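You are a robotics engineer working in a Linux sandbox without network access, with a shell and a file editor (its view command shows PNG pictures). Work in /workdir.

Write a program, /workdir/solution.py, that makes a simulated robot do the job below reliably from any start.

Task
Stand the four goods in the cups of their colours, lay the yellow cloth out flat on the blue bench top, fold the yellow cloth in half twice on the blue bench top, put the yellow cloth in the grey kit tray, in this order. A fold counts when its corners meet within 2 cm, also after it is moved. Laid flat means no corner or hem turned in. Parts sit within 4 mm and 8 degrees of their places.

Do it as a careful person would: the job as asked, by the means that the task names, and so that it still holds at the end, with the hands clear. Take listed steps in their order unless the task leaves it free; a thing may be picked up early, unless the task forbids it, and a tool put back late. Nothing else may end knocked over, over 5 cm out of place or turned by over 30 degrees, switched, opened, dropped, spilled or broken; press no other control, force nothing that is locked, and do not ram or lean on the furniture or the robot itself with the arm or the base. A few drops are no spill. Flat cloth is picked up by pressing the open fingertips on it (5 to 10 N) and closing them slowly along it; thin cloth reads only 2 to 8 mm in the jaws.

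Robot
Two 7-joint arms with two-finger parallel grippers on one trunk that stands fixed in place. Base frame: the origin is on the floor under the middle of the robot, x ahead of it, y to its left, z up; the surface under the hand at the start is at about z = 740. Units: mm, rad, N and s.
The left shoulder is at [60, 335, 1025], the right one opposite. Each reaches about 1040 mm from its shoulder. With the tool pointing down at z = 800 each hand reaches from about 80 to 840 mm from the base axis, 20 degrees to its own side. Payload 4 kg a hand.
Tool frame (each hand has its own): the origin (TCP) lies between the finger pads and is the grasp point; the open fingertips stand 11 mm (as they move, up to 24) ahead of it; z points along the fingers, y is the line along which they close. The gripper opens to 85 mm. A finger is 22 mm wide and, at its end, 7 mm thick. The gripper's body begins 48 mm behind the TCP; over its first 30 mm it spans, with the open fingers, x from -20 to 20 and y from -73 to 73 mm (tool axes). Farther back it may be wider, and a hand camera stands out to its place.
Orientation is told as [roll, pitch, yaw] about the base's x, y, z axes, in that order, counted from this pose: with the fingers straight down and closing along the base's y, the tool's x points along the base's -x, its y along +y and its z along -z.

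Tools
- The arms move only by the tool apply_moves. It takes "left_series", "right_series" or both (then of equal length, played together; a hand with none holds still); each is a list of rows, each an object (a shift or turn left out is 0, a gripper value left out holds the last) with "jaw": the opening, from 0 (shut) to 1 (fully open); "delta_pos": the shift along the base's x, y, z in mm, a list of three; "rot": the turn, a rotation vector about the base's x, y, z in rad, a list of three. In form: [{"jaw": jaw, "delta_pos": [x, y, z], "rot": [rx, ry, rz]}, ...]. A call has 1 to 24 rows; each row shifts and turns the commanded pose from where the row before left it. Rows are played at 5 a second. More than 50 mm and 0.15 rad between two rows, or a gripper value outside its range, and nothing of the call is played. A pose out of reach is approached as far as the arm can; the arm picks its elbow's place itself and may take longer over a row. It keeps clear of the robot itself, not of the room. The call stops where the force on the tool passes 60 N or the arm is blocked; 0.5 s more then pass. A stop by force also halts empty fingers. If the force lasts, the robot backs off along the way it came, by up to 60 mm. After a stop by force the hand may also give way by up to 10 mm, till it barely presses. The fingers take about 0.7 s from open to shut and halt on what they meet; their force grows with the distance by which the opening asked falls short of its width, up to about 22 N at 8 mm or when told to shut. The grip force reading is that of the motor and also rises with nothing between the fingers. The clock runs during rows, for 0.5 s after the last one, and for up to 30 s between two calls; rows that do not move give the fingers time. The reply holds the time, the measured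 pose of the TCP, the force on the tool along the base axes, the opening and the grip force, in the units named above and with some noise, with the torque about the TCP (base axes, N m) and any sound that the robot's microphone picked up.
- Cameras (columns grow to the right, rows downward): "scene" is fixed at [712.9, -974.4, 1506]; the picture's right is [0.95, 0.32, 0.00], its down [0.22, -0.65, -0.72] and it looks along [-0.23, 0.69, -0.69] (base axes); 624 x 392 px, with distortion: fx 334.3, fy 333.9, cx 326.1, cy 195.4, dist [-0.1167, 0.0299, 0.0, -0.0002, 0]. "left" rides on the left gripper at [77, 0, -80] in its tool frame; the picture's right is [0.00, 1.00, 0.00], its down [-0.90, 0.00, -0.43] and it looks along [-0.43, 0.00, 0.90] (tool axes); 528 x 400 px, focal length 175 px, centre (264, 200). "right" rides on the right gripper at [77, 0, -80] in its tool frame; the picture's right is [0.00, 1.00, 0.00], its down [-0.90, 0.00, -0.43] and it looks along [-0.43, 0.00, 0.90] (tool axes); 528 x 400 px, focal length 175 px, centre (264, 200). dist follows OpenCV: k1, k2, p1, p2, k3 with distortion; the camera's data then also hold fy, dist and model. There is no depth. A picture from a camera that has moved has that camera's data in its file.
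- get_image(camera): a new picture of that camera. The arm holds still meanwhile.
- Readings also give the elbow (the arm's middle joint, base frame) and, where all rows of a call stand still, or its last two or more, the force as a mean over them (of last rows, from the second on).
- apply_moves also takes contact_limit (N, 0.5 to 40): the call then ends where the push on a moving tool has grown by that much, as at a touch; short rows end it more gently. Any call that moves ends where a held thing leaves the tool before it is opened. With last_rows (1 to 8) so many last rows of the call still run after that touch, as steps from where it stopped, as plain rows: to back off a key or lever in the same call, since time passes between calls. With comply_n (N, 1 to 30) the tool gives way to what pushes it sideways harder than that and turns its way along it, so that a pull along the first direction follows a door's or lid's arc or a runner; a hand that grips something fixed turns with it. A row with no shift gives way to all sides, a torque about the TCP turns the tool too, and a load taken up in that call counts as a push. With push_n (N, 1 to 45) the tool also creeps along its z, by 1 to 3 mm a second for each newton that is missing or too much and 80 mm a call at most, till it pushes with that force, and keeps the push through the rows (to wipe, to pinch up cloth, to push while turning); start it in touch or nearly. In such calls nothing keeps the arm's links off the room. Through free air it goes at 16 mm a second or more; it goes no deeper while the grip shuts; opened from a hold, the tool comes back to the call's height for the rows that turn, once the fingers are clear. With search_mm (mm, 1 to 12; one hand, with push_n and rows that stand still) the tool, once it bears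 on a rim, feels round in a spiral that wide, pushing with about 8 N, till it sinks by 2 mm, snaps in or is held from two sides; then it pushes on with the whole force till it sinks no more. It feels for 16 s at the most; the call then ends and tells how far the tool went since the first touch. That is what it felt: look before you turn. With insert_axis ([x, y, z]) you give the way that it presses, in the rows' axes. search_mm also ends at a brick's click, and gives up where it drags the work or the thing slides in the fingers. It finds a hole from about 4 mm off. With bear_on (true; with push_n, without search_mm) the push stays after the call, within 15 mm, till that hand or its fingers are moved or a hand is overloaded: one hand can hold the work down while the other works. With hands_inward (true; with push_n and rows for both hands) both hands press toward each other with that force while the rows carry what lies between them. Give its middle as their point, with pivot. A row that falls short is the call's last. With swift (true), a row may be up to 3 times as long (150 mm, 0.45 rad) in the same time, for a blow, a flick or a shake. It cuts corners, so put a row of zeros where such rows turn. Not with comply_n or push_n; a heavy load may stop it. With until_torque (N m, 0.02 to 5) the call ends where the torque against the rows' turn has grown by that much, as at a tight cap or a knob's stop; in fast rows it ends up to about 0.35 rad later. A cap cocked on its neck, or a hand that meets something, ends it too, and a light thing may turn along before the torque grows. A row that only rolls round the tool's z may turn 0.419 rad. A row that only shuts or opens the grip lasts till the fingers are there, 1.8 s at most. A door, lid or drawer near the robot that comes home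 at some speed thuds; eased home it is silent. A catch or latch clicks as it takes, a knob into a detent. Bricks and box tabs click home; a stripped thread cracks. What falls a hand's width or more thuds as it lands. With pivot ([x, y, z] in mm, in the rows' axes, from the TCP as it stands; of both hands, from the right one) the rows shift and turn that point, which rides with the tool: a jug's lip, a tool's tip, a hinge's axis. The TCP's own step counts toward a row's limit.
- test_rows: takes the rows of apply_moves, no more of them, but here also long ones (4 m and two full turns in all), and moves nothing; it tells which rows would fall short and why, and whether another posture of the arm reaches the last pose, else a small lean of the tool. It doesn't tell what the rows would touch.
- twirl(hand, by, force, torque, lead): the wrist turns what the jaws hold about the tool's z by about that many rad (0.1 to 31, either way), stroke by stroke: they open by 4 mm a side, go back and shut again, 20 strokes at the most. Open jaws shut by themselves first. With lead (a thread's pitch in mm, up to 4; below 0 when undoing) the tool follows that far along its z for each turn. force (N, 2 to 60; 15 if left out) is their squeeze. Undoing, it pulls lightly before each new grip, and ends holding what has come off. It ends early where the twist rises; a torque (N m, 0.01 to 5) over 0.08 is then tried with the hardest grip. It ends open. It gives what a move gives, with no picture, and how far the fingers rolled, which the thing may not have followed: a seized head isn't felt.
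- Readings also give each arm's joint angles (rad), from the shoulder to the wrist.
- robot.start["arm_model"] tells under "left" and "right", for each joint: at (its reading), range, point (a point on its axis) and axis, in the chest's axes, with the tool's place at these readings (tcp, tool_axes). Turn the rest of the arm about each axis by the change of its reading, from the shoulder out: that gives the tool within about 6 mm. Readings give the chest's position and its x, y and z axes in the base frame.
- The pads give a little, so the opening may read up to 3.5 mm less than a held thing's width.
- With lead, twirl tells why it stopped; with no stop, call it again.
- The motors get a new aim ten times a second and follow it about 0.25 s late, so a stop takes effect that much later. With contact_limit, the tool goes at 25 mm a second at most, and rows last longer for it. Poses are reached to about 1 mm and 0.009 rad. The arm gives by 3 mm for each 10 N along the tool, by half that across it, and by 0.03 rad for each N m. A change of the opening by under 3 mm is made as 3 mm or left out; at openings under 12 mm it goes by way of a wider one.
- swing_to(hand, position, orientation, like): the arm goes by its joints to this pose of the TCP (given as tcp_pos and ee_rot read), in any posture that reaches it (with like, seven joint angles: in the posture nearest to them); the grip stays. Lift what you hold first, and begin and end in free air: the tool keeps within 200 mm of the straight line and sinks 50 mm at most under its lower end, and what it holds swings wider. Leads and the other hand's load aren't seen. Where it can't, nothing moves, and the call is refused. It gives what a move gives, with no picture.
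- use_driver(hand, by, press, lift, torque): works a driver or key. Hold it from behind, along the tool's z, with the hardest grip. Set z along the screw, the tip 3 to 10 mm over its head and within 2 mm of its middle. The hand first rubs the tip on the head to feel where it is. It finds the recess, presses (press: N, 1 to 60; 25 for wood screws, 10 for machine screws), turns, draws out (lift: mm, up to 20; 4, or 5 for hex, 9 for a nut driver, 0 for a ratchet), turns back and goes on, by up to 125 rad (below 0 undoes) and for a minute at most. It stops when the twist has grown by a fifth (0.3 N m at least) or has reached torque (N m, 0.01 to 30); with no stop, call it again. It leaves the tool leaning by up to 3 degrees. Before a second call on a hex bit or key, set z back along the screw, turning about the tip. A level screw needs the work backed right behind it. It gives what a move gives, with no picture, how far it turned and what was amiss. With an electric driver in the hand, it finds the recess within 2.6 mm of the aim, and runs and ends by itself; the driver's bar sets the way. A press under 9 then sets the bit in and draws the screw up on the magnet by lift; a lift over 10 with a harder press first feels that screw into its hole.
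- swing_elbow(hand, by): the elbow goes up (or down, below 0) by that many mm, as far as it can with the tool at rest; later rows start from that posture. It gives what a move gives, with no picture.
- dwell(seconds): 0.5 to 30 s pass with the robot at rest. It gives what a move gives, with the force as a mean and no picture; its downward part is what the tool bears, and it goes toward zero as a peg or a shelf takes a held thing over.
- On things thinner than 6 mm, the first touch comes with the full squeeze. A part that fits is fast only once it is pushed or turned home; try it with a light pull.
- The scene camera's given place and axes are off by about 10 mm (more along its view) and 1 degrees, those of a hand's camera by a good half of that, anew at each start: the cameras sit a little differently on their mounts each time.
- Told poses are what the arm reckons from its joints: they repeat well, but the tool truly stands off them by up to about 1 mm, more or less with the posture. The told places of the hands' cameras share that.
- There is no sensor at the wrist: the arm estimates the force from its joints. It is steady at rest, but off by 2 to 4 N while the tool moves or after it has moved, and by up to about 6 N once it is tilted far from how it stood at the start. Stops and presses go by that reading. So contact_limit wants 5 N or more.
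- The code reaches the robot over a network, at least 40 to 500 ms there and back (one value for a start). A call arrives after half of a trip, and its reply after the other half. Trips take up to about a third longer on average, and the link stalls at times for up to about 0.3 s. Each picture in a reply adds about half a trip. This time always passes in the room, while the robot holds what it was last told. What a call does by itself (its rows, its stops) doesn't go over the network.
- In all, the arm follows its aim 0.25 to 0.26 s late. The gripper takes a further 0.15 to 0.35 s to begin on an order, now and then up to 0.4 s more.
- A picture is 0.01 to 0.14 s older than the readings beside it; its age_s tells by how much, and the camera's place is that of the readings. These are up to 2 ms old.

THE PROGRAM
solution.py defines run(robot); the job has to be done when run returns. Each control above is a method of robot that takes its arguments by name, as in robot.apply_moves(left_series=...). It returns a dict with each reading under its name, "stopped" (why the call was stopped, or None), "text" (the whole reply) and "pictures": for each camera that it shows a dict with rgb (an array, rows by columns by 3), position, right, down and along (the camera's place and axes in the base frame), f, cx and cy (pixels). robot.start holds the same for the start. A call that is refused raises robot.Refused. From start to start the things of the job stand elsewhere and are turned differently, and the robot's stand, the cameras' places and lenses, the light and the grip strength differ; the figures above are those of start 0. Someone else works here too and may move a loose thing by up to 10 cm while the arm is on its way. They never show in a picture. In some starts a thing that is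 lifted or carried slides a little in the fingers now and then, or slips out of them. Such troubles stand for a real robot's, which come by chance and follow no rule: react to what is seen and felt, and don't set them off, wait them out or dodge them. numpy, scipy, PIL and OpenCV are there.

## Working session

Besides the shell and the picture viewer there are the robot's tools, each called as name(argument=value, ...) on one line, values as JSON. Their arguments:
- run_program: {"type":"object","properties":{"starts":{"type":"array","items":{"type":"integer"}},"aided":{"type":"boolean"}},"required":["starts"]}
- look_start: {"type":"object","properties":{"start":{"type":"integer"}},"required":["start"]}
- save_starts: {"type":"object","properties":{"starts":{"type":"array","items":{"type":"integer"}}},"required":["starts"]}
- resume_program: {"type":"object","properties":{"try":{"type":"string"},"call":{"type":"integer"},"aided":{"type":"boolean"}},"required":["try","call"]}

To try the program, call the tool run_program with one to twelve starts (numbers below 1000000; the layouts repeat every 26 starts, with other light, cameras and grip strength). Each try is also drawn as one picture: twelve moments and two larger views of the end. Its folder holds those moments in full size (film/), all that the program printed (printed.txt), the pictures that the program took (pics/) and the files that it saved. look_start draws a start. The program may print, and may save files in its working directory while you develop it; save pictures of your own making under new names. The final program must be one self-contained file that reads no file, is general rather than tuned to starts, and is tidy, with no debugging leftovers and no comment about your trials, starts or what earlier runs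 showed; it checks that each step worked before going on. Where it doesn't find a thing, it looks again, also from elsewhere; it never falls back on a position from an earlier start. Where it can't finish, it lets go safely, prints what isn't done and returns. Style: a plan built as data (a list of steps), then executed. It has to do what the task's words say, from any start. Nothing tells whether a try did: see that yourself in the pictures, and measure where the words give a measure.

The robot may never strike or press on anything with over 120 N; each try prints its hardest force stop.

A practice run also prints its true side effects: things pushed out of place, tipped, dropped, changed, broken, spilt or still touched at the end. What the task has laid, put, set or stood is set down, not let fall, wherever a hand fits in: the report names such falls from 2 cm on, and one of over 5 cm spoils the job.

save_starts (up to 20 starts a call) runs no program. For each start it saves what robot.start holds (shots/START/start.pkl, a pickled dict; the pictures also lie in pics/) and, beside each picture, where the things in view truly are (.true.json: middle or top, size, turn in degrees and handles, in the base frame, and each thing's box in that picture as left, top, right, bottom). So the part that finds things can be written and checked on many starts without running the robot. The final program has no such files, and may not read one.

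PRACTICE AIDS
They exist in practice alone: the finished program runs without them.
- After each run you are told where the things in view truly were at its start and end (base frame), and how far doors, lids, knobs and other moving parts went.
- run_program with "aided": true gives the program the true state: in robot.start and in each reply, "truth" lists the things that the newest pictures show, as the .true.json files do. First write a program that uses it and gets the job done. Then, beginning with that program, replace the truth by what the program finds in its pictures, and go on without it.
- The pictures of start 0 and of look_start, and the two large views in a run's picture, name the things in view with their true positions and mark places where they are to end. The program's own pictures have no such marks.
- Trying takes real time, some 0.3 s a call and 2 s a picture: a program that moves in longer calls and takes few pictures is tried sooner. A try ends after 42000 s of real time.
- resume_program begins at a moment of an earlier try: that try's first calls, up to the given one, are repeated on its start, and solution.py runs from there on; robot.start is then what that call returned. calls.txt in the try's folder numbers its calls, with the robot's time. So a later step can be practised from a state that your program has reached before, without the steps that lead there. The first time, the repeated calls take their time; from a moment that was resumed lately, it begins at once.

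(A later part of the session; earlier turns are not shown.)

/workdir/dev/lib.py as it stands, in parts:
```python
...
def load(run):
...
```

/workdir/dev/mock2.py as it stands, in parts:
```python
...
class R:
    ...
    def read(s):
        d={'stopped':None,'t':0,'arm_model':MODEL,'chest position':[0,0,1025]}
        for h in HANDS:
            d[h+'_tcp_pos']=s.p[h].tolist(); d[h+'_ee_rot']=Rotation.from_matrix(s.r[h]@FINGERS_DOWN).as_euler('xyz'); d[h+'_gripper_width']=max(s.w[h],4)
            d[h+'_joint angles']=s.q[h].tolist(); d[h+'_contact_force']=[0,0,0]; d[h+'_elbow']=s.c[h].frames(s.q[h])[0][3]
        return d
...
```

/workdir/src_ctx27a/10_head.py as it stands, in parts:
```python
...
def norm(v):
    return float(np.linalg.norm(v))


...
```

```bash
cd /workdir && for s in 178 182 190 191 184; do echo == $s; grep -n -B9 -A5 -m1 "another try" runs/108_start$s/dbg.txt | cut -c1-230; done
```

```text
== 178
615-439 get_image {'camera': 'left'}
616-## seen call 439 [[623, -316, 752], [623, -312, 747], [625, -316, 745], [620, -306, 751]] [6, 5, 13, 10, 7, 8] open 0.26 top 773.00 err 13/11
617-    square? 0.26 [160.59 158.99 159.76 161.75] [3.78 3.99 1.6  3.84] 2.75
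618-## hold 439 {'left': [590.1, -290.4, 2.47, 32.0]} span 0.00 lay [496.04 350.  ] [-0.  1.] 490 tip slack 0.00 land
619-440 t821.2 mv8  l[583, -285, 916] w31.8 F[1, 0, -4] e33 r[360, -710, 980] w85.0 F[-1, 0, 1] e-468 
620-441 t823.0 mv6  l[584, -285, 775] w31.8 F[2, -1, -1] e27 
621-442 t830.5 mv6 {'push_n': 7.0} l[588, -292, 773] w1.8 F[-1, 1, 7] e25 
622-    pinched [1.8] [750]
623-443 t832.1 mv19  l[580, -276, 863] w0.7 F[0, 1, -2] e48 stopped in row 4 (left hand): the held thing left the tool; the commanded pose is now the measured one
624:## The cloth needs another try: stopped in row 4 (left hand): the held thing left the tool; the commanded pose is now the measured one.
625-444 t834.0 mv3  l[580, -276, 901] w44.8 F[2, 0, -5] e51 r[360, -710, 980] w45.1 F[-1, 0, 0] e-467 
626-445 t836.4 mv8  l[469, -161, 1074] w84.7 F[2, 0, -2] e120 r[459, -450, 950] w85.0 F[-1, -1, 0] e-369 
627-446 get_image {'camera': 'left'}
628-## seen call 446 [[624, -317, 752], [631, -310, 747], [631, -313, 745], [619, -311, 753]] [11, 4, 15, 8, 11, 13] open 0.26 top 761.00 err 15/12
629-    square? 0.26 [160.7  157.14 156.41 162.3 ] [4.43 2.72 1.11 4.28] 5.11
== 182
777-    square? 0.27 [159.67 169.18 161.82 163.25] [ 3.64 10.58  1.69  6.4 ] 7.95
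778-## hold 551 {'left': [488.2, -391.2, 2.44, 32.0]} span 0.00 lay [457.2 270. ] [-0.  1.] 490 tip slack 0.00 land
779-552 t1143.9 mv8  l[479, -382, 916] w32.6 F[0, 0, 1] e-6 r[360, -709, 980] w84.7 F[2, 1, 0] e-474 
780-553 t1145.9 mv6  l[480, -386, 775] w32.6 F[0, 1, 1] e-20 
781-554 t1153.5 mv6 {'push_n': 8.0} l[484, -390, 774] w2.2 F[0, 2, 8] e-22 
782-    pinched [2.2] [752]
783-555 t1158.1 mv19  l[451, -210, 1180] w1.5 F[-1, 1, -1] e143 
784-556 t1161.7 mv14  l[457, 54, 969] w1.5 F[-1, 1, 1] e261 
785-557 t1165.1 mv13  l[457, 270, 774] w0.0 F[0, 0, 1] e346 stopped in row 13 (left hand): the held thing left the tool; the commanded pose is now the measured one
786:## The cloth needs another try: stopped in row 13 (left hand): the held thing left the tool; the commanded pose is now the measured one.
787-558 t1168.2 mv5  l[457, 270, 899] w45.1 F[-1, 1, 0] e360 r[360, -710, 980] w44.8 F[0, 1, -1] e-475 
788-559 t1171.9 mv13  l[392, -186, 1079] w85.1 F[0, 2, 1] e101 r[460, -450, 950] w84.7 F[2, 0, 0] e-379 
789-560 get_image {'camera': 'left'}
790-## seen call 560 [[454, 25, 742], [471, 262, 741], [443, 21, 744], [455, -154, 743]] [238, 243, 175, 179, 12, 416] open 0.57 top 776.00 err 416/416
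791-    square? 0.60 [412.75 226.3  412.75 226.3 ] [126.63  71.66  75.6   36.73] 90.07
== 190
652-    square? 0.27 [165.96 163.34 165.34 164.68] [5.39 3.45 3.22 4.08] 3.54
653-## hold 445 {'left': [587.4, -352.4, 2.48, 32.0]} span 0.00 lay [495.7 300. ] [-0.  1.] 490 tip slack 0.00 land
654-446 t1029.4 mv8  l[578, -345, 914] w31.9 F[-1, 0, 0] e11 r[360, -710, 980] w85.1 F[-2, 0, -1] e-464 
655-447 t1031.7 mv6  l[578, -346, 775] w31.9 F[0, 0, 1] e-3 
656-448 t1040.4 mv6 {'push_n': 8.0} l[584, -353, 774] w1.1 F[-2, -1, 8] e-5 
657-    pinched [1.1] [753]
658-449 t1045.1 mv19  l[490, -179, 1176] w1.1 F[0, 1, 2] e145 
659-450 t1048.8 mv14  l[495, 83, 971] w1.1 F[-2, 1, 1] e244 
660-451 t1052.8 mv13  l[495, 299, 775] w0.0 F[-1, 1, 2] e331 stopped in row 13 (left hand): the held thing left the tool; the commanded pose is now the measured one
661:## The cloth needs another try: stopped in row 13 (left hand): the held thing left the tool; the commanded pose is now the measured one.
662-452 t1055.3 mv5  l[495, 300, 900] w44.8 F[1, 0, 0] e336 r[360, -710, 980] w45.2 F[-2, 0, -1] e-464 
663-453 t1059.7 mv13  l[467, -162, 1073] w84.7 F[-1, -1, 1] e119 r[460, -450, 950] w85.1 F[-1, -1, -1] e-363 
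664-454 get_image {'camera': 'left'}
665-## seen call 454 [[550, 56, 741], [412, -65, 742], [465, 61, 743], [510, 304, 760]] [184, 137, 248, 252, 85, 382] open 0.38 top 771.00 err 382/382
666-    square? 0.39 [217.94 286.05 154.14 284.91] [24.02  9.7  16.02 13.47] 13.13
== 191
641-456 get_image {'camera': 'left'}
642-## seen call 456 [[279, 128, 741], [282, 133, 743], [278, 129, 742], [293, 129, 760]] [6, 6, 23, 24, 2, 21] open 0.26 top 760.00 err 24/15
643-    square? 0.26 [158.5  159.51 162.25 158.39] [7.72 8.38 2.38 3.99] 5.87
644-## hold 456 {'left': [312.8, 144.5, 3.59, 32.0]} span 0.00 lay [455.99 270.  ] [-0.  1.] 490 tip slack 0.00 land
645-457 t970.5 mv6  l[314, 145, 914] w31.9 F[0, 1, 0] e307 r[460, -451, 950] w85.1 F[-1, -1, 0] e-363 
646-458 t972.5 mv6  l[315, 146, 769] w31.9 F[0, 0, 0] e247 
647-459 t980.0 mv6 {'push_n': 7.2} l[315, 145, 768] w2.0 F[1, 1, 8] e243 
648-    pinched [2.0] [744]
649-460 t982.8 mv23  l[347, 57, 1086] w0.0 F[1, 0, 0] e289 stopped in row 10 (left hand): the held thing left the tool; the commanded pose is now the measured one
650:## The cloth needs another try: stopped in row 10 (left hand): the held thing left the tool; the commanded pose is now the measured one.
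651-461 t985.0 mv3  l[347, 57, 1086] w45.1 F[0, 0, 0] e289 r[460, -451, 950] w45.1 F[-2, 0, 0] e-363 
652-462 t986.9 mv6  l[362, 160, 1080] w85.1 F[-2, 0, 0] e323 r[460, -450, 950] w85.1 F[-1, -1, 0] e-363 
653-463 get_image {'camera': 'left'}
654-## seen call 463 [[276, 126, 741], [277, 126, 742], [259, 142, 726], [260, 34, 701]] [1, 29, 111, 102, 28, 102] open 0.26 top 785.00 err 111/108
655-    square? 0.26 [143.72 143.36 187.96 188.33] [19.27  9.1   7.44 23.93] 18.21
== 184
510-370 get_image {'camera': 'left'}
511-## seen call 370 [[545, -388, 749], [544, -386, 751], [576, -374, 746], [559, -389, 753]] [3, 35, 24, 15, 34, 15] open 0.28 top 765.00 err 35/34
512-    square? 0.29 [187.87 162.54 166.77 170.07] [18.36 11.93  5.81  5.79] 13.97
513-## hold 370 {'left': [539.2, -362.6, 2.42, 32.0]} span 0.00 lay [463.99 310.  ] [-0.  1.] 490 tip slack 0.00 land
514-371 t718.5 mv8  l[531, -354, 916] w32.0 F[4, 1, 0] e3 r[360, -710, 980] w85.1 F[-1, -1, 2] e-482 
515-372 t720.5 mv6  l[532, -356, 776] w32.0 F[3, 1, 1] e-7 
516-373 t728.1 mv6 {'push_n': 8.1} l[536, -362, 774] w1.3 F[2, 0, 10] e-8 
517-    pinched [1.3] [752]
518-374 t733.0 mv20  l[458, -170, 1177] w0.3 F[3, 0, 2] e159 
519:## The cloth needs another try: the cloth slipped out of the fingers.
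520-375 t735.3 mv3  l[458, -170, 1177] w45.1 F[3, 0, 2] e159 r[360, -710, 980] w45.1 F[-1, -2, 2] e-481 
521-376 t737.9 mv8  l[427, -174, 1077] w85.1 F[2, 0, 2] e105 r[460, -450, 950] w85.1 F[-2, -1, 1] e-388 
522-377 get_image {'camera': 'left'}
523-## seen call 377 [[556, -380, 751], [552, -384, 752], [583, -365, 755], [571, -379, 753]] [6, 36, 19, 15, 31, 20] open 0.28 top 760.00 err 36/36
524-    square? 0.29 [168.11 184.86 159.56 169.77] [ 8.21 15.97 12.54  1.84] 11.74
```

```bash
cd /workdir && cat src/72_cloth_hands.py
```

```text
# ---------------------------------------------------------------- handling the cloth

# The fingers close across the yaw, from the opening, while the hand shifts by the level vector draw.
# The hand leans away from the other one by the splay, and while it closes, back from the draw by the tilt.
Grip = namedtuple("Grip", "xy yaw opening draw splay tilt", defaults=(np.zeros(2), 0.0, 0.0))
# A place on the hands' way: the middle between them, their height, the heading from the right hand to the left one,
# and how many mm a row they go there.
Stop = namedtuple("Stop", "middle height heading step", defaults=(25,))


class Lay(namedtuple("Lay", "stops direction over_edge")):
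    """The way on which hanging cloth is laid down, the direction in which it is pulled at the end,
    and whether it is drawn over the bench's edge."""

    @property
    def end(self):
        return self.stops[-1].middle

    @property
    def heading(self):
        return self.stops[-1].heading


STAND_FRONT = 160.0    # the robot's own stand reaches this far ahead
PUSH = 7.0             # newtons with which the fingertips press on the cloth

PARKED = {"left": Pose(np.array([470.0, 360.0, 950.0]), tool(np.pi), JAW_MAX),
          "right": Pose(np.array([460.0, -450.0, 950.0]), tool(-2.6), JAW_MAX)}
RETREATS = {"left": [(0, 0, 0), (-170, 10, 50), (130, 10, 200)], "right": [(0, 0, 0), (-100, -260, 30)]}


def reaching(hand, tip, yaw, jaw=0.0, splay=np.zeros(2), level=False, closest=279.0):
    """The pose with the fingertips at tip, leant from or toward the shoulder as far as the arm requires;
    if level, only in the way that keeps both fingertips at one height."""
    outward = unit((tip - SHOULDER[hand])[:2]) if posture(hand, tip, FINGERS_DOWN).span > 450 else along(np.pi)
    if level:
        outward = along(yaw) * np.copysign(1.0, along(yaw) @ outward)
    poses = []
    for lean in np.arange(0.0, 0.6 if level else 1.2, 0.04):
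        rot = tool(yaw, 0.0, splay + lean * outward)
        pose = Pose(tip - rot[:, 2] * fingertip(jaw), rot, jaw)
        arm = posture(hand, pose.pos, rot)
        slack = min(714 - arm.span, arm.span - closest, 200 * (1.88 - arm.bend), 200 * (arm.bend - 0.33))
        if slack > 0:
            return pose
        poses.append((slack - 20 * lean, pose))
    return max(poses, key=lambda option: option[0])[1]


def slant(pose):
    return float(np.arccos(np.clip(-pose.rot[2, 2], -1, 1)))


def overhead(xy, distance):
    """A pose from which the left hand's camera sees what lies round xy, clear of its own fingers."""
    outward = xy - SHOULDER["left"][:2]
    xy = xy + max(380 - norm(outward), 0) * unit(outward)
    for lean in np.arange(0.0, 0.7, 0.05):
        rot = tool(np.pi, 0.0, lean * unit(outward))
        pose = Pose(at(xy, BENCH_Z) - rot @ (CAMERA_PLACE + [-0.1 * distance, 0, distance]), rot, JAW_MAX)
        if ease("left", pose.pos, rot) > 0:
            break
    return pose


def look_at_cloth(job, label="seen"):
    """Find the whole outline of the cloth, first where it is expected and then along the bench."""
    job.unwind()
    bench, xy, outline = job.bench, job.cloth_place, None
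    places = [np.array([(bench.near + bench.far) / 2 - 60, bench.left - y]) for y in (300, 550, 750)]
    for distance in (420, 460, 500, 500, 500, 500):
        xy = np.clip(xy, [300, -200], [720, bench.left - 200])
        job.shift(with_parked({"left": overhead(xy, distance)}))
        outline, whole = trace_cloth(job.look("left"))
        if whole or not outline and not places:
            break
        xy = outline.middle if outline else places.pop(0)
    if not outline:
        raise Trouble("the cloth was not found")
    job.cloth, job.cloth_place = outline, outline.middle
    debug_tell(job, label, job.cloth)


def cloth_room(job, points):
    """How far points lie inside the part of the bench where the hands can work on the cloth."""
    cups = np.array([job.tray.cup(colour) for colour in CUPS])
    to_cups = np.linalg.norm(points[..., None, :] - cups, axis=-1).min(-1)
    return np.min([(job.bench.margins(points) - [20, 60, 12, 130]).min(-1), job.tray.distance(points) - 40, to_cups - 95], 0)


def clearance(job, poses):
    """How far the hands in these poses stay from the tray, the goods and the walls, less a margin."""
    points = job.obstacles()
    return min(min(hand_gap(pose, points[np.linalg.norm(points - pose.pos, axis=1) < 220]), job.wall_gap(pose) - 10) - 8
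               for pose in poses)


def plan_landings(job, angles, span, width, length, travels, signs=(1, -1), wish=None):
    """Lays with these headings that have room on the bench, those that are easiest to reach first. They pull the
    cloth along while lowering it, at first so gently that the bench draws its lower edge back. The function wish
    adds costs for the places where they might end."""
    bench = job.bench
    ends = np.stack(np.meshgrid(np.arange(max(bench.near, 255), bench.far, 10.0), np.arange(-200, 420, 10.0)), -1).reshape(-1, 2)
    border = np.array([(a, b) for a in np.linspace(0, 1, 6) for b in np.linspace(-0.5, 0.5, 5) if a in (0, 1) or abs(b) == 0.5])
    options = []
    for angle, sign, travel in itertools.product(angles, signs, travels):
        line, direction = along(angle), sign * across(along(angle))
        # The cloth's lower edge first touches the bench some way after the start.
        swept = ends[:, None] + (15 - border[:, :1] * (0.9 * travel + 15)) * direction + border[:, 1:] * width * line
        cost = 4 * np.maximum(-cloth_room(job, swept).min(1), 0) + 0.6 * (max(travels) - travel) + 100 * abs(angle - angles[0])
        for hand, (back, most) in itertools.product(HANDS, ((0, 690), (0.8 * travel, 760), (travel, 820))):
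            tips = ends - back * direction + SIDE[hand] * span / 2 * line
            distance = np.linalg.norm(tips - SHOULDER[hand][:2], axis=1)
            cost += (0.5 * np.maximum(distance - most, 0) + 0.03 * distance) * (1 if span else 0.3)
            cost += 0.5 * np.maximum(400 - distance, 0) + 2 * np.maximum(260 - tips[:, 0], 0)
            cost += 4 * np.maximum(138 - bench.margins(tips)[:, 1], 0)
        if wish:
            cost += wish(ends, direction)
        knee = 0.7 * length
        bend = min(1.15 * knee, 0.62 * travel)
        way = [(travel, length + 15, 40), (bend, knee, 25), ((bend + 25) / 2, knee / 2 + 14, 25), (25, 25, 25), (0, 11, 15)]
        stops = [Stop(ends[cost.argmin()] - back * direction, height, angle, step) for back, height, step in way]
        options.append((cost.min(), Lay(stops, direction, False)))
    return [lay for _, lay in sorted(options, key=lambda option: option[0])]


def plan_drags(job, width, length, margins):
    """Lays that lower the cloth in front of the bench and draw it up over the edge, which keeps it taut all the way,
    until it lies a margin inside."""
    near, lays = job.bench.near, []
    drop = near - min(50.0, (near - STAND_FRONT) / 2)
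    swept = np.array([(x, y) for x in np.linspace(near + 20, near + length + 30, 10) for y in (-width / 2, width / 2)])
    lanes = [y for y in np.arange(0.0, 400, 10) if cloth_room(job, swept + [0, y]).min() > -10]
    for y, margin in itertools.product(lanes[:7:6], margins):
        end = near + length + margin
        way = [(drop, length + 15, 40), (drop, length - 50, 25), (near - 5, 30, 30), (end - 15, 16, 20), (end, 11, 20)]
        lays.append(Lay([Stop(np.array([x, y]), height, np.pi / 2, step) for x, height, step in way], along(0.0), True))
    return lays


class Hold:
    """Grips for one hand or both, and the poses in which the hands carry the cloth by them."""

    def __init__(self, grips):
        self.grips, self.slack = grips, 0.0
        self.level_below = 28.0     # below this height both fingertips of a hand stay level
        tips = {hand: grip.xy + grip.draw for hand, grip in grips.items()}
        line = tips["left"] - tips["right"] if len(grips) == 2 else np.zeros(2)
        self.middle, self.span = np.mean(list(tips.values()), 0), norm(line)
        self.heading = np.pi / 2 + wrap(heading(line) - np.pi / 2)

    def poses(self, stop, wider=0.0):
        reach = (self.span + self.slack + wider) / 2 * along(stop.heading)
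        return {hand: reaching(hand, at(stop.middle + SIDE[hand] * reach, BENCH_Z + stop.height),
                               grip.yaw + stop.heading - self.heading, 0.0,
                               -SIDE[hand] * grip.splay * along(stop.heading), level=stop.height < self.level_below)
                for hand, grip in self.grips.items()}

    def leg(self, stop, wider=0.0):
        return {**self.poses(stop, wider), "step": stop.step}

    def open_poses(self, height):
        return {hand: reaching(hand, at(grip.xy, BENCH_Z + height), grip.yaw, grip.opening,
                               grip.tilt * unit(grip.draw) - SIDE[hand] * grip.splay * along(self.heading), level=True)
                for hand, grip in self.grips.items()}

    def comfort(self, job, lay):
        """How well the arms can take these grips and make the lay with them; below 0 they cannot."""
        first, taken = lay.stops[0], self.open_poses(5)
        aloft = [self.poses(Stop((self.middle + first.middle) / 2, 150, (self.heading + first.heading) / 2)),
                 self.poses(first._replace(height=200))]
        low = [self.poses(stop) for stop in lay.stops if stop.height <= 30]
        comforts = [ease(hand, pose.pos, pose.rot) for poses in [taken] + low for hand, pose in poses.items()]
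        comforts += [3 * clearance(job, poses.values()) for poses in (taken, aloft[1], low[0], low[-1])]
        comforts += [3 * (job.bench.left - 85 - posture("left", *poses["left"][:2]).elbow[1]) for poses in [taken] + low]
        comforts += [roll_room(hand, [poses[hand] for poses in [taken] + aloft + low]) for hand in self.grips]
        if len(self.grips) == 2:
            others = [hovering(taken), self.poses(Stop(self.middle, 60, self.heading))]
            comforts += [2 * arm_gap(poses) for poses in [taken, low[0], low[-1]] + aloft + others]
        return min(comforts) + 0.02 * np.minimum(comforts, 150).mean()


def best_hold(job, grips, lays_for):
    """Share two grips out to the hands, or give one to the left, and turn each hand the way that suits it best.
    Returns the hold, the first of its lays that the arms can make, and their comfort."""
    options = []
    for order in itertools.permutations(grips):
        hold = Hold(dict(zip(HANDS, order)))
        if abs(hold.heading - np.pi / 2) > 1.9:
            continue
        flipped = [Hold({hand: grip._replace(yaw=grip.yaw + flip) for hand, grip, flip in zip(HANDS, order, flips)})
                  for flips in itertools.product((0, np.pi), repeat=len(grips))]
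        for lay in lays_for(hold)[:8]:
            options.append(max(((each, lay, each.comfort(job, lay)) for each in flipped), key=lambda option: option[2]))
            if options[-1][2] > 0:
                break
    return max(options, key=lambda option: (option[2] > 0 and option[1].over_edge, option[2]))


def holding(job):
    return [hand for hand in HANDS if 0.7 < job.arms.opening(hand) < 18]


def hovering(poses):
    """The poses raised over the goods, with the hands a little farther apart."""
    return {hand: pose._replace(pos=pose.pos + [0, 30 * SIDE[hand] * (len(poses) - 1), 145]) for hand, pose in poses.items()}


def with_parked(poses, *later):
    """These poses, and for a hand that has none a place out of the other's way, also at its later poses."""
    def gap(parked):
        return min(70.0, *(arm_gap({**parked, **each}) for low in (poses, *later) for each in (low, hovering(low))))

    places = [{hand: PARKED[hand]._replace(pos=PARKED[hand].pos + retreat)}
              for hand in HANDS if hand not in poses for retreat in RETREATS[hand]]
    return {**max(places, key=gap, default={}), **poses}


def lower_hands(job, poses):
    job.go({hand: pose._replace(pos=pose.pos + 40 * UP) for hand, pose in poses.items()},
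           {**{hand: pose._replace(pos=pose.pos + 11 * np.sin(slant(pose)) * UP) for hand, pose in poses.items()}, "step": 15})


def approach(job, poses, *later):
    """Bring the hands from above to just over these poses, and park a hand that has none."""
    job.shift({**with_parked(poses, *later), **hovering(poses)})
    lower_hands(job, poses)


def pinch(job, hold, push=PUSH):
    approach(job, hold.open_poses(5 + (TRAY_FLOOR_Z - BENCH_Z) * (job.tray.distance(hold.middle) < 0)))
    return gather(job, hold.grips, push)


def push_reading(job, hands, push):
    """What the hands, which touch nothing now, will read when they press with at least this force."""
    return push + float(np.clip(max(job.arms.force(hand)[2] for hand in hands), 0, 3))


def gather(job, grips, push):
    """Press the open fingertips on the cloth and close them along it. Returns whether all grips took;
    if not, the hands let go."""
    arms, push = job.arms, push_reading(job, grips, push)
    rows = int(np.ceil(max(grip.opening for grip in grips.values()) / 13))
    if arms.move(*({hand: Pose(arms.pos(hand) + share * at(grip.draw, 0.0), None, (1 - share) * grip.opening)
                    for hand, grip in grips.items()} for share in np.minimum(np.arange(rows + 3) / rows, 1)), push_n=push):
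        arms.move({**{hand: Pose(jaw=0.0) for hand in grips}, "rows": 4}, push_n=push)
    debug("pinched", [arms.opening(hand) for hand in grips], [round(arms.tip(hand)[2]) for hand in grips])
    if set(holding(job)) >= set(grips):
        return True
    open_hands(job, {hand: -at(grip.draw, 0.0)[:2] for hand, grip in grips.items()}, 50.0)
    return False


def hang_and_lay(job, hold, lay):
    """Lift the cloth until it hangs free, and lay it down."""
    first = lay.stops[0]
    legs = [hold.leg(Stop(hold.middle, 27, hold.heading), -hold.slack)]
    for share in np.linspace(0, 1, 5)[1:]:
        stop = Stop(hold.middle + share ** 2 * (first.middle - hold.middle), 50 + (first.height - 50) * min(1.5 * share, 1),
                    hold.heading + share * (first.heading - hold.heading), first.step)
        legs.append(hold.leg(stop, (share - 1) * hold.slack))
    job.overhang = lay.over_edge
    for part in (legs + [{"rows": 4}], map(hold.leg, lay.stops[1:])):
        job.go(*part)
        if set(holding(job)) != set(hold.grips):
            raise Trouble("the cloth slipped out of the fingers")
    job.overhang = False


def open_hands(job, shifts, opening):
    """Open the fingers while the hands shift by their level vectors, and lift them off."""
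    here = {hand: job.arms.pos(hand) for hand in shifts}
    legs = [{hand: Pose(here[hand] + share * at(shift, 0.0), None, share * opening) for hand, shift in shifts.items()}
            for share in (1 / 3, 2 / 3, 1, 1)]
    job.go(*legs)
    job.draw_back({**{hand: Pose(here[hand] + at(1.3 * shift, 70.0)) for hand, shift in shifts.items()}, "step": 24})


def free_hands(job):
    """Set down whatever cloth the hands still hold, where the bench is clear, and open them."""
    hands = holding(job)
    empty = [hand for hand in HANDS if hand not in hands]
    if empty:
        job.arms.move({hand: Pose(jaw=45.0) for hand in empty}, {}, {hand: job.rise(hand)[hand] for hand in empty})
    if hands:
        job.arms.move({"left": Pose(), **{hand: PARKED[hand] for hand in empty}})
        hold = Hold({hand: Grip(job.arms.tip(hand)[:2], yaw_of(job.arms.rot(hand)), 0.0, splay=0.15) for hand in hands})
        height = max(job.arms.tip(hands[0])[2] - BENCH_Z, 250.0 * job.overhang)
        if height > 70:
            lay = plan_landings(job, [np.pi / 2], 200, 300, height, [300], [1])[0]
            job.arms.move(*(hold.leg(stop._replace(heading=hold.heading)) for stop in [Stop(hold.middle, height, 0.0)] + lay.stops))
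        with contextlib.suppress(Trouble):
            open_hands(job, {hand: np.zeros(2) for hand in hands}, 45.0)
    job.overhang = False
    job.unwind()
```

```bash
cd /workdir && cat > dev/t_r.py <<'EOF'
# tip lifts: opening, pinched, spread before/after
import sys,glob,re
for n in sys.argv[1:]:
  for d in sorted(glob.glob('/workdir/runs/%s_*'%n)):
    txt=open(d+'/dbg.txt').read(); out=[]
    if '## folded' not in txt: continue
    txt=txt[txt.index('## folded'):]; sp=None; cur=None
    for l in txt.split('\n'):
        m=re.match(r'## seen call (\d+) .* open (\S+) top (\S+) err (\d+)',l)
        if m:
            if cur: out.append('%s o%s %s>%s(%s)'%(sp,cur[0],'/'.join(cur[1:]),m[2][2:],m[4])); cur=None
            sp=m[2][2:]
        m=re.match(r"## hold (\d+) \{'left': \[.*, (\d+)\.\d\]\} .* tip ",l)
        if m: cur=[m[2]]
        m=re.match(r'\d+ t\S+ mv.*l\[.*?\] w(\S+)',l)
        if m and cur and float(m[1])<20 and len(cur)<3: cur.append(m[1])
    print(d[-3:],' | '.join(out))
EOF
python3 dev/t_r.py 108; ls runs | sed 's/_.*//' | uniq -c | tail -14
```

```text
178 26 o32 1.8/0.7>26(15) | 26 o54 3.8/3.8>20(17) | 20 o48 4.5/3.8>26(207) | 26 o40 3.1/3.1>25(220) | 45 o40 2.8/2.8>31(362) | 31 o40 2.8/2.8>40(345)
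182 27 o32 3.3/3.0>51(355) | 27 o32 2.2/1.5>57(416)
183 28 o32 1.5/1.5>50(395)
184 28 o32 1.3/0.3>28(36) | 28 o54 4.5/4.0>22(39) | 22 o48 4.8/4.5>22(244) | 22 o40 3.2/3.2>42(374) | 26 o32 2.4/2.4>44(404)
185 26 o48 4.9/2.9>20(61) | 20 o48 3.6/3.6>36(228)
186 26 o48 5.2/2.7>26(41) | 26 o48 4.4/4.0>30(305) | 26 o48 4.0/4.0>22(85) | 22 o48 3.6/3.6>23(142) | 23 o40 4.0/2.1>28(185)
187 27 o48 3.2/3.2>22(58) | 22 o48 7.2/4.3>24(179) | 24 o40 8.5/2.3>51(379) | 60 o40 2.0/2.0>51(405) | 51 o40 2.3/2.3>51(350)
188 27 o32 2.7/2.7>40(382)
189 27 o32 2.4/2.1>37(379)
190 26 o32 1.1/1.1>38(382) | 38 o54 3.0/3.0>49(410)
191 26 o32 2.0/0.0>26(111) | 26 o54 4.8/4.4>28(195) | 28 o48 4.0/3.3>31(242) | 31 o40 2.4/2.4>41(327)
192 26 o32 3.2/1.9>45(408) | 45 o48 3.5/3.5>46(326)
      1 095
      1 096
     12 097
     12 098
     12 099
      1 100
      1 101
     12 102
      1 103
     12 104
      1 105
      1 106
      1 107
     12 108
```

```bash
cd /workdir && grep -n -E "stowed|stow " runs/108_start189/dbg.txt | cut -c1-200; cat dev/show.py; grep -h -E "^    stow " runs/108_*/dbg.txt | tr '\n' ';'
```

```text
517:    stow (0, (0.7, 0.72)) 21.40
542:## stowed call 381 [[665, -285, 750], [675, -279, 748], [675, -281, 747], [660, -278, 753]] [12, 2, 16, 9, 11, 16] open 0.27 top 764.00 err 16/15
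910:    stow (-12, (0.7, 0.9)) 21.40
935:## stowed call 637 [[656, -299, 747], [659, -279, 750], [653, -279, 755], [668, -289, 748]] [20, 8, 19, 16, 22, 14] open 0.28 top 761.00 err 22/20
# usage: show.py run cols scale i1 i2 ...  (call numbers of get_image)
import sys; sys.path.insert(0,'/workdir/dev'); from lib import *
ims=[]
cols,sc=int(sys.argv[1]),float(sys.argv[2])
for a in sys.argv[3:]:
    if '_' in a: L,cams,V=load(a); run=a; continue
    for v in V:
        if v.i==int(a):
            im=bgr(v); cv2.putText(im,f'{run} #{v.i} {v.hand}',(4,14),0,0.5,(255,255,255),1); ims.append(im)
tile(ims,cols,sc=sc)
    stow (12, (0.55, 0.9)) 19.90;    stow (12, (0.55, 0.9)) 8.13;    stow (12, (0.55, 0.9)) 7.05;    stow (12, (0.7, 0.9)) 21.40;    stow (0, (0.55, 0.72)) 16.17;    stow (0, (0.7, 0.9)) 14.83;    stow (0, (0.7, 0.9)) 15.10;    stow (0, (0.7, 0.9)) 13.78;    stow (0, (0.7, 0.9)) 14.86;    stow (12, (0.7, 0.9)) 19.30;    stow (0, (0.55, 0.9)) 6.17;    stow (0, (0.7, 0.72)) 21.40;    stow (-12, (0.7, 0.9)) 21.40;    stow (0, (0.55, 0.9)) 14.32;    stow (12, (0.7, 0.3)) -29.80;
```

```bash
cd /workdir && a=""; for d in runs/108_*; do c=$(grep -o -E "^## stowed call [0-9]+" $d/dbg.txt | awk '{print $4}' | tr '\n' ' '); [ -n "$c" ] && a="$a $(basename $d) $c"; done; python3 dev/show.py 5 0.72 $a
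```

```text
(no output)
```

View /workdir/view/a.png

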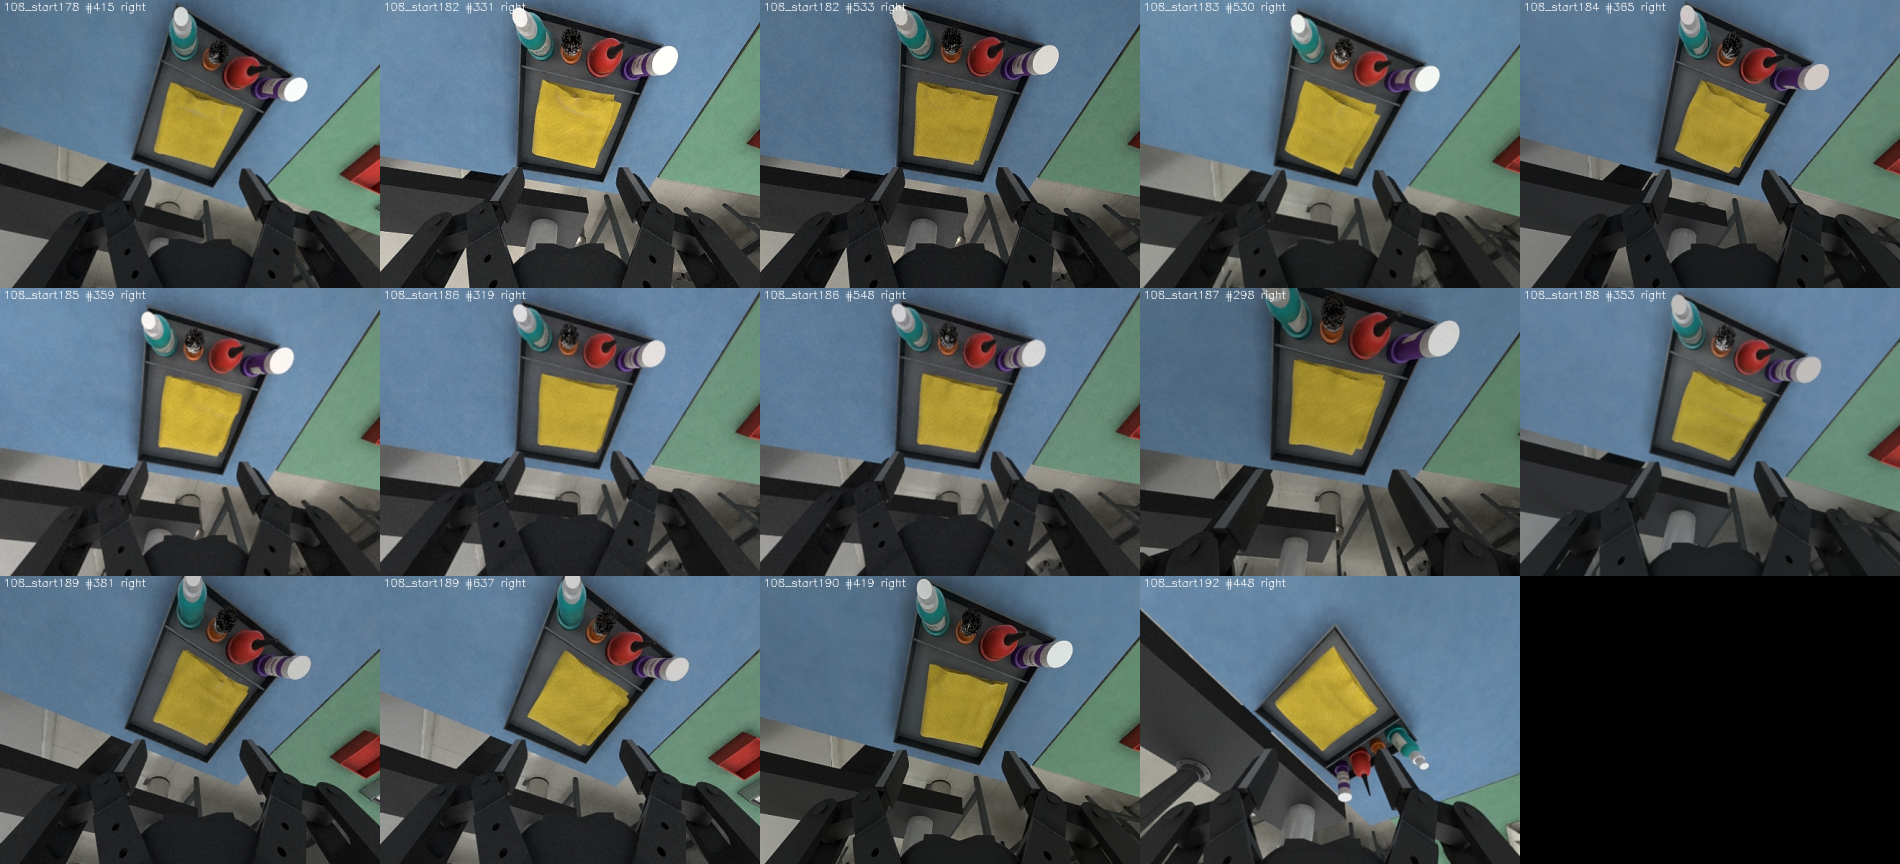

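```bash
cd /workdir && cat > dev/t_tray.py <<'EOF'
# when the tray or goods moved: t_tray.py NNN
import sys,glob,pickle,re,numpy as np
for n in sys.argv[1:]:
  for d in sorted(glob.glob('/workdir/runs/%s_*'%n)):
    L=pickle.load(open(d+'/log.pkl','rb')); p=None; out=[]; offs=[]
    st=[int(x) for x in re.findall(r'## stowed call (\d+)',open(d+'/dbg.txt').read())]
    for i,e in enumerate(L):
        T=e[1].get('truth') or []
        for t in T:
            if 'kit tray' in t['name'] and 'centre' in t:
                c=np.array(t['centre'][:2])
                if p is not None and np.linalg.norm(c-p)>1.5: out.append('%d:%s'%(i,(c-p).astype(int).tolist()))
                p=c
        if i in st:
            top=[t for t in T if 'kit tray' in t['name'] and 'centre' not in t][0]; cl=[t for t in T if 'own_corners' in t][0]
            k=[k for k in top if 'top' in k][0]
            offs.append((np.array(cl['centre'][:2])-np.array(top[k])[:2]).astype(int).tolist())
    print(d[-12:],' '.join(out),'cloth off',offs)
EOF
python3 dev/t_tray.py 108
```

```text
108_start178  cloth off [[12, -5]]
108_start182  cloth off [[13, -3], [12, -2]]
108_start183  cloth off [[8, 3]]
108_start184  cloth off [[9, -12]]
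108_start185  cloth off [[17, -10]]
108_start186  cloth off [[13, -14], [12, -16]]
108_start187  cloth off [[18, -2]]
108_start188  cloth off [[13, -14]]
108_start189  cloth off [[15, -16], [13, -13]]
108_start190  cloth off [[10, -15]]
108_start191  cloth off []
108_start192 519:[-2, -17] cloth off [[6, 11]]
```

```bash
cd /workdir && awk '/^49[0-9] |^50[0-9] |^51[0-9] |^52[0-2] /{p=1} /^523 /{p=0} p' runs/108_start192/dbg.txt | tail -n 32 | cut -c1-210; cat src/50_job.py
```

```text
499 t1038.7 mv19  l[266, 297, 1071] w2.4 F[1, 2, 1] e292 r[333, 81, 1068] w2.7 F[-1, 1, 0] e-189 
500 t1043.9 mv21  l[592, 397, 774] w2.4 F[0, 1, 1] e428 r[652, 180, 773] w2.7 F[-1, 0, 0] e-58 
501 t1045.5 mv4  l[587, 415, 775] w55.6 F[-1, 0, 2] e439 r[657, 164, 774] w56.4 F[-1, 1, 0] e-66 
502 t1047.0 mv3  l[584, 418, 845] w55.6 F[-1, 0, 0] e438 r[658, 158, 842] w56.4 F[0, 1, 0] e-78 
503 t1052.5 mv23  l[457, 248, 1079] w85.3 F[0, 1, 1] e307 r[460, -450, 950] w85.3 F[-1, -1, 1] e-387 
504 get_image {'camera': 'left'}
## seen call 504 [[300, 359, 741], [391, 65, 761], [682, 151, 741], [594, 433, 743]] [308, 304, 295, 303, 435, 421] open 0.97 top 761.00 err 435/435
    square? 0.97 [309.77 314.08 308.8  314.09] [ 5.55  3.02  7.48 13.83] 9.66
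505 t1055.3 mv7  l[384, 368, 900] w85.3 F[0, 1, 1] e329 r[460, -450, 950] w85.3 F[-1, -1, 1] e-387 
506 get_image {'camera': 'left'}
## corner 506 0 1.63
507 t1058.5 mv9  l[330, 56, 899] w85.3 F[0, 1, 0] e223 r[460, -450, 950] w85.3 F[-1, -1, 1] e-387 
508 get_image {'camera': 'left'}
## corner 508 1 7.69
509 t1060.5 mv3  l[332, 58, 901] w85.3 F[0, 2, 0] e225 r[460, -450, 950] w85.3 F[0, 0, 2] e-388 
510 get_image {'camera': 'left'}
## corner 510 1 7.57
## stroke [[[389, 67], [385, 60], [388, 66], [397, 82], [410, 105], [423, 128], [433, 147], [438, 156]]] comfort 0 [0.0]
511 t1063.0 mv6  l[390, 68, 914] w18.4 F[0, 0, 0] e234 r[460, -450, 950] w85.3 F[0, -1, 0] e-387 
512 t1065.1 mv6  l[388, 68, 769] w18.4 F[0, 1, 1] e175 
513 t1067.0 mv5 {'push_n': 4.1} l[389, 67, 766] w18.4 F[0, 0, 2] e173 
514 t1069.6 mv9  l[384, 60, 768] w0.0 F[0, 0, 1] e169 
## res hook1 call 515 rel [[-160, 809, -198], [222, 601, -198], [-72, 508, -197], [134, 883, -196]] jaws 85.30 0.00 tip [ 460. -450.  939.] F [-0. -0.  1.]
515 get_image {'camera': 'left'}
516 t1073.3 mv12  l[438, 156, 775] w0.0 F[-1, 0, 2] e235 
517 t1075.3 mv6 {'push_n': 8.0} l[439, 155, 765] w0.0 F[-1, 1, 2] e233 
518 t1078.8 mv13  l[381, 55, 770] w0.0 F[1, 1, 1] e167 
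519 t1080.5 mv4  l[375, 44, 771] w19.2 F[1, 2, 2] e161 
520 t1081.9 mv3  l[372, 38, 840] w19.7 F[0, 0, 0] e191 
521 t1085.5 mv10  l[455, 250, 1079] w85.3 F[0, 0, 1] e305 r[460, -450, 950] w85.3 F[0, 0, 0] e-387 
522 get_image {'camera': 'left'}
## seen call 522 [[300, 359, 741], [389, 60, 752], [682, 151, 741], [594, 433, 743]] [312, 307, 295, 303, 435, 426] open 0.97 top 754.00 err 435/435
# ---------------------------------------------------------------- what the robot knows, and looking around

def hand_boxes(opening):
    """The hand as boxes in tool axes: their middles and half sizes."""
    tip, half = fingertip(opening), opening / 2
    spans = [((-20, 20), (-max(half + 31, 58), max(half + 31, 58)), (-78, -48)),    # body
             ((-42, 42), (-62, 62), (-105, -78)),
             ((-62, 46), (-46, 46), (-330, -105)),                                # wrist
             ((35, 108), (-16, 16), (-112, -62)),                                 # camera
             ((35, 95), (-48, 48), (-180, -120))]
    for s in (-1, 1):
        spans += [((-11, 11), sorted((s * half, s * (half + 9))), (tip - 22, tip)),
                  ((-13, 13), sorted((s * half, s * (half + 17))), (tip - 42, tip - 22)),
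                  ((-20, 20), sorted((s * half, s * (half + 31))), (-48, tip - 42))]
    spans = np.array(spans, float)
    return spans.mean(2), (spans[..., 1] - spans[..., 0]) / 2


def hand_corners(pose):
    middles, halves = hand_boxes(pose.jaw)
    signs = np.array(list(itertools.product((-1, 1), repeat=3)))
    return pose.pos + (middles[:, None] + halves[:, None] * signs).reshape(-1, 3) @ pose.rot.T


def hand_gap(pose, points, boxes=slice(None)):
    """The least distance from the hand to any of the points."""
    if not len(points):
        return 99.0
    middles, halves = hand_boxes(pose.jaw)
    over = np.abs(((points - pose.pos) @ pose.rot)[:, None] - middles[boxes]) - halves[boxes]
    return float((np.linalg.norm(np.maximum(over, 0), axis=2) + np.minimum(over.max(2), 0)).min())


TRAVEL_Z = BENCH_Z + 135  # fingertips at this height pass over every good


def above(pose, z=TRAVEL_Z):
    """The pose raised until the lowest part of the hand is at z."""
    return pose._replace(pos=pose.pos + UP * (z - hand_corners(pose)[:, 2].min()))


class Job:
    """The robot together with all that it has found out."""

    def __init__(self, robot):
        self.robot, self.arms = robot, Arms(robot)
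        self.cameras, self.views = {}, []
        for hand in HANDS:
            picture = robot.start["pictures"][hand]
            self.cameras[hand] = Camera(picture, self.arms.pos(hand))
            self.cameras[hand].balance(picture)
            self.views.append(View(hand, self.cameras[hand], picture, self.arms.pos(hand)))
        self.bench = self.tray = None
        self.goods, self.load = {}, None
        self.seated, self.lost, self.upset = set(), set(), set()    # colours of goods
        self.heap = np.zeros((0, 3))
        self.cloth = self.crease = None      # the cloth's outline, and the side of it that is its last fold
        self.loose_corner = None             # where its four corners lie on each other
        self.cloth_place = np.array([500.0, 200.0])
        self.overhang = False                # whether held cloth may hang beyond the bench's edge
        self.missed_folds = 0

    def look(self, hand):
        picture = self.robot.get_image(camera=hand)["pictures"][hand]
        self.views = self.views[-15:] + [View(hand, self.cameras[hand], picture, self.arms.pos(hand))]
        return self.views[-1]

    def pose(self, hand):
        return Pose(self.arms.pos(hand), self.arms.rot(hand), self.arms.opening(hand))

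    def go(self, *legs, **options):
        """Move, and treat any stop as trouble."""
        stopped = self.arms.move(*legs, **options)
        if stopped:
            raise Trouble(stopped)

    def draw_back(self, leg):
        """Move open hands off the cloth; that it leaves them on the way is no trouble."""
        if self.arms.move(leg):
            self.go(leg)

    def rise(self, hand):
        """A leg straight up to where the hand passes over all goods, if it is not there yet."""
        here = self.pose(hand)
        return {hand: Pose(at(here.pos, max(here.pos[2], above(here).pos[2])))}

    def travel(self, hand, goal):
        """Legs that take the empty hand over everything to a pose above the goods."""
        start = self.rise(hand)[hand].pos
        path = self.arms.trace([{hand: Pose(start)}, {hand: goal}])[hand]
        lowest = min(hand_corners(pose._replace(jaw=goal.jaw))[:, 2].min() for pose in path if pose.pos[2] > start[2] - 1 or pose.jaw is not None)
        extra = UP * max(0.0, TRAVEL_Z - 5 - lowest)
        return [{hand: Pose(start + extra)}, {hand: goal._replace(pos=goal.pos + extra)}, {hand: goal}]

    def shift(self, goals):
        """Take both hands over the goods to their goals: together, or one after the other if that keeps the arms apart."""
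        def gap(legs):
            path = self.arms.trace(legs)
            return min(15.0, *(arm_gap(dict(zip(HANDS, poses))) for poses in zip(path["left"][1:], path["right"][1:])))

        rise = {**self.rise("left"), **self.rise("right")}
        orders = [[goals]] + [[{hand: goals[hand]} for hand in order] for order in itertools.permutations(HANDS)]
        self.go(*max(([rise] + legs for legs in orders), key=gap), {})

    def unwind(self):
        """Lift each empty hand whose arm has fallen short of a pose, been blocked or become contorted,
        and swing that arm to an easy posture."""
        for hand in sorted(self.arms.cramped):
            self.arms.move({hand: Pose(at(self.arms.pos(hand), max(self.arms.pos(hand)[2], TRAVEL_Z + 80)))})
            if self.arms.pos(hand)[2] > TRAVEL_Z + 60:
                with contextlib.suppress(Trouble):
                    self.arms.call("swing_to", hand=hand, position=[470.0, 290.0 * SIDE[hand], 1040.0],
                                   orientation=[0.0, 0.0, 1.2 * SIDE[hand]], like=[0.0, 0.3, 0.0, 1.5, 0.0, 1.3, 1.9])
        self.arms.cramped.clear()

    def look_from(self, hand, pose):
        self.go(*self.travel(hand, pose), {})
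        return self.look(hand)

    def wall_gap(self, pose):
        """The least distance from the hand to the walls behind and left of the bench."""
        return float(self.bench.margins(hand_corners(pose))[:, [1, 3]].min())

    def obstacles(self, without=None):
        """Points on the tray and on the goods."""
        ahead, left = (np.linspace(-half, half, int(half / 4)) for half in TRAY_HALF)
        rim = [self.tray.point(u, v) for u in ahead for v in left[[0, -1]]]
        rim += [self.tray.point(u, v) for u in (ahead[0], CUP_ROW - 35, ahead[-1]) for v in left]
        cups = [self.tray.cup(colour) + (radius + 2) * circle(16) for colour, (_, radius) in CUPS.items()]
        goods = [placing.cloud() for colour, placing in self.goods.items() if colour != without]
        return np.concatenate([at(rim, TRAY_RIM_Z), at(np.concatenate(cups), CUP_RIM_Z)] + goods)

    def resting(self, hand):
        """A pose high up at the hand's own side, out of the other hand's way."""
        y = min(self.bench.left - 190, 340.0) if hand == "left" else -400.0
        return Pose(np.array([400.0, y, 1080.0]), tool(SIDE[hand] * 1.2), JAW_MAX)


def viewpoint(hand, xy, z, yaw, pitch=0.0):
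    """A pose from which the hand's camera has xy well in view, drawn in until the arm reaches it."""
    rot = tool(yaw, pitch)
    pos = at(xy, z) + at(along(yaw), 0.0) * (77 - (z + 80 - BENCH_Z) * np.tan(0.36 - pitch))
    for _ in range(60):
        if ease(hand, pos, rot) > 0:
            break
        outward = unit(at(pos - SHOULDER[hand], 0.0))
        pos = pos + 10 * outward * (1 if norm((pos - SHOULDER[hand])[:2]) < 450 else -1)
    return Pose(pos, rot, JAW_MAX)


def facing(hand, xy, twist):
    """The yaw that points away from the hand's shoulder toward xy, twisted the way that its wrist turns."""
    return heading(xy - SHOULDER[hand][:2]) + SIDE[hand] * twist


def bench_tour(job, height=1020.0):
    """Pictures from above that together cover the bench."""
    bench = job.bench
    for hand, y in (("right", bench.right + 250), ("right", bench.right + 500), ("left", bench.left - 280)):
        for x in (bench.near + 180, bench.far - 150):
            xy = np.array([x, y])
            other = HANDS[hand == "left"]
            job.go({hand: Pose(at(job.arms.pos(hand), max(job.arms.pos(hand)[2], TRAVEL_Z + 40)))},
                   {hand: viewpoint(hand, xy, height, facing(hand, xy, 0.5)), other: job.resting(other)}, {})
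            yield job.look(hand)


def trace_heap(views, bench):
    """Points that are yellow in every picture that shows them."""
    grid = np.stack(np.meshgrid(np.arange(bench.near, bench.far, 12.0), np.arange(bench.right, bench.left, 12.0),
                                BENCH_Z + np.array([8.0, 30, 50, 70])), -1).reshape(-1, 3)
    yellow, bare = np.zeros(len(grid)), np.zeros(len(grid))
    for view in views:
        pixels = view.project(grid)
        yellow += view.inside(pixels) * sample(view.mask("yellow"), pixels)
        bare += view.inside(pixels) * sample(view.mask("blue"), pixels)
    return grid[(yellow > 1.5) & (bare < 0.5)]


def get_bearings(job):
    """Look at the cups and the bench's edges from several poses, and calibrate both cameras on them."""
    job.bench = rough_bench(job.views)
    job.arms.side_wall = job.bench.left
    job.unwind()
    found = next(filter(None, map(spot_cups, itertools.chain(job.views[-1:], bench_tour(job)))), None)
    if not found:
        raise Trouble("the tray's cups were not found")
    job.tray = found[0]
    for _ in range(3):
        cups = job.tray.point(CUP_ROW, 0)
        end = np.array([(job.bench.near + job.bench.far) / 2 - 60, job.bench.left - 230])
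        views = []
        for z, twist, pitch in ((1000, 0.25, 0.0), (880, 0.25, 0.25), (880, 1.6, 0.1), (880, 3.1, 0.1)):
            left = Pose(at([np.clip(end[0], 420, 600), min(end[1], 330)], z + 15), tool(twist + 0.4 * (twist < 3), 0.0), JAW_MAX)
            job.go({"right": viewpoint("right", cups, z, facing("right", cups, twist), pitch), "left": left}, {})
            views += [job.look(hand) for hand in HANDS]
        job.bench, job.tray, agreement = calibrate(views, job.cameras)
        if agreement > 0.85:
            job.arms.side_wall = job.bench.left
            job.heap = trace_heap(views, job.bench)
            if len(job.heap):
                job.cloth_place = job.heap[:, :2].mean(0)
            return
    raise Trouble("the cameras could not be calibrated")
```

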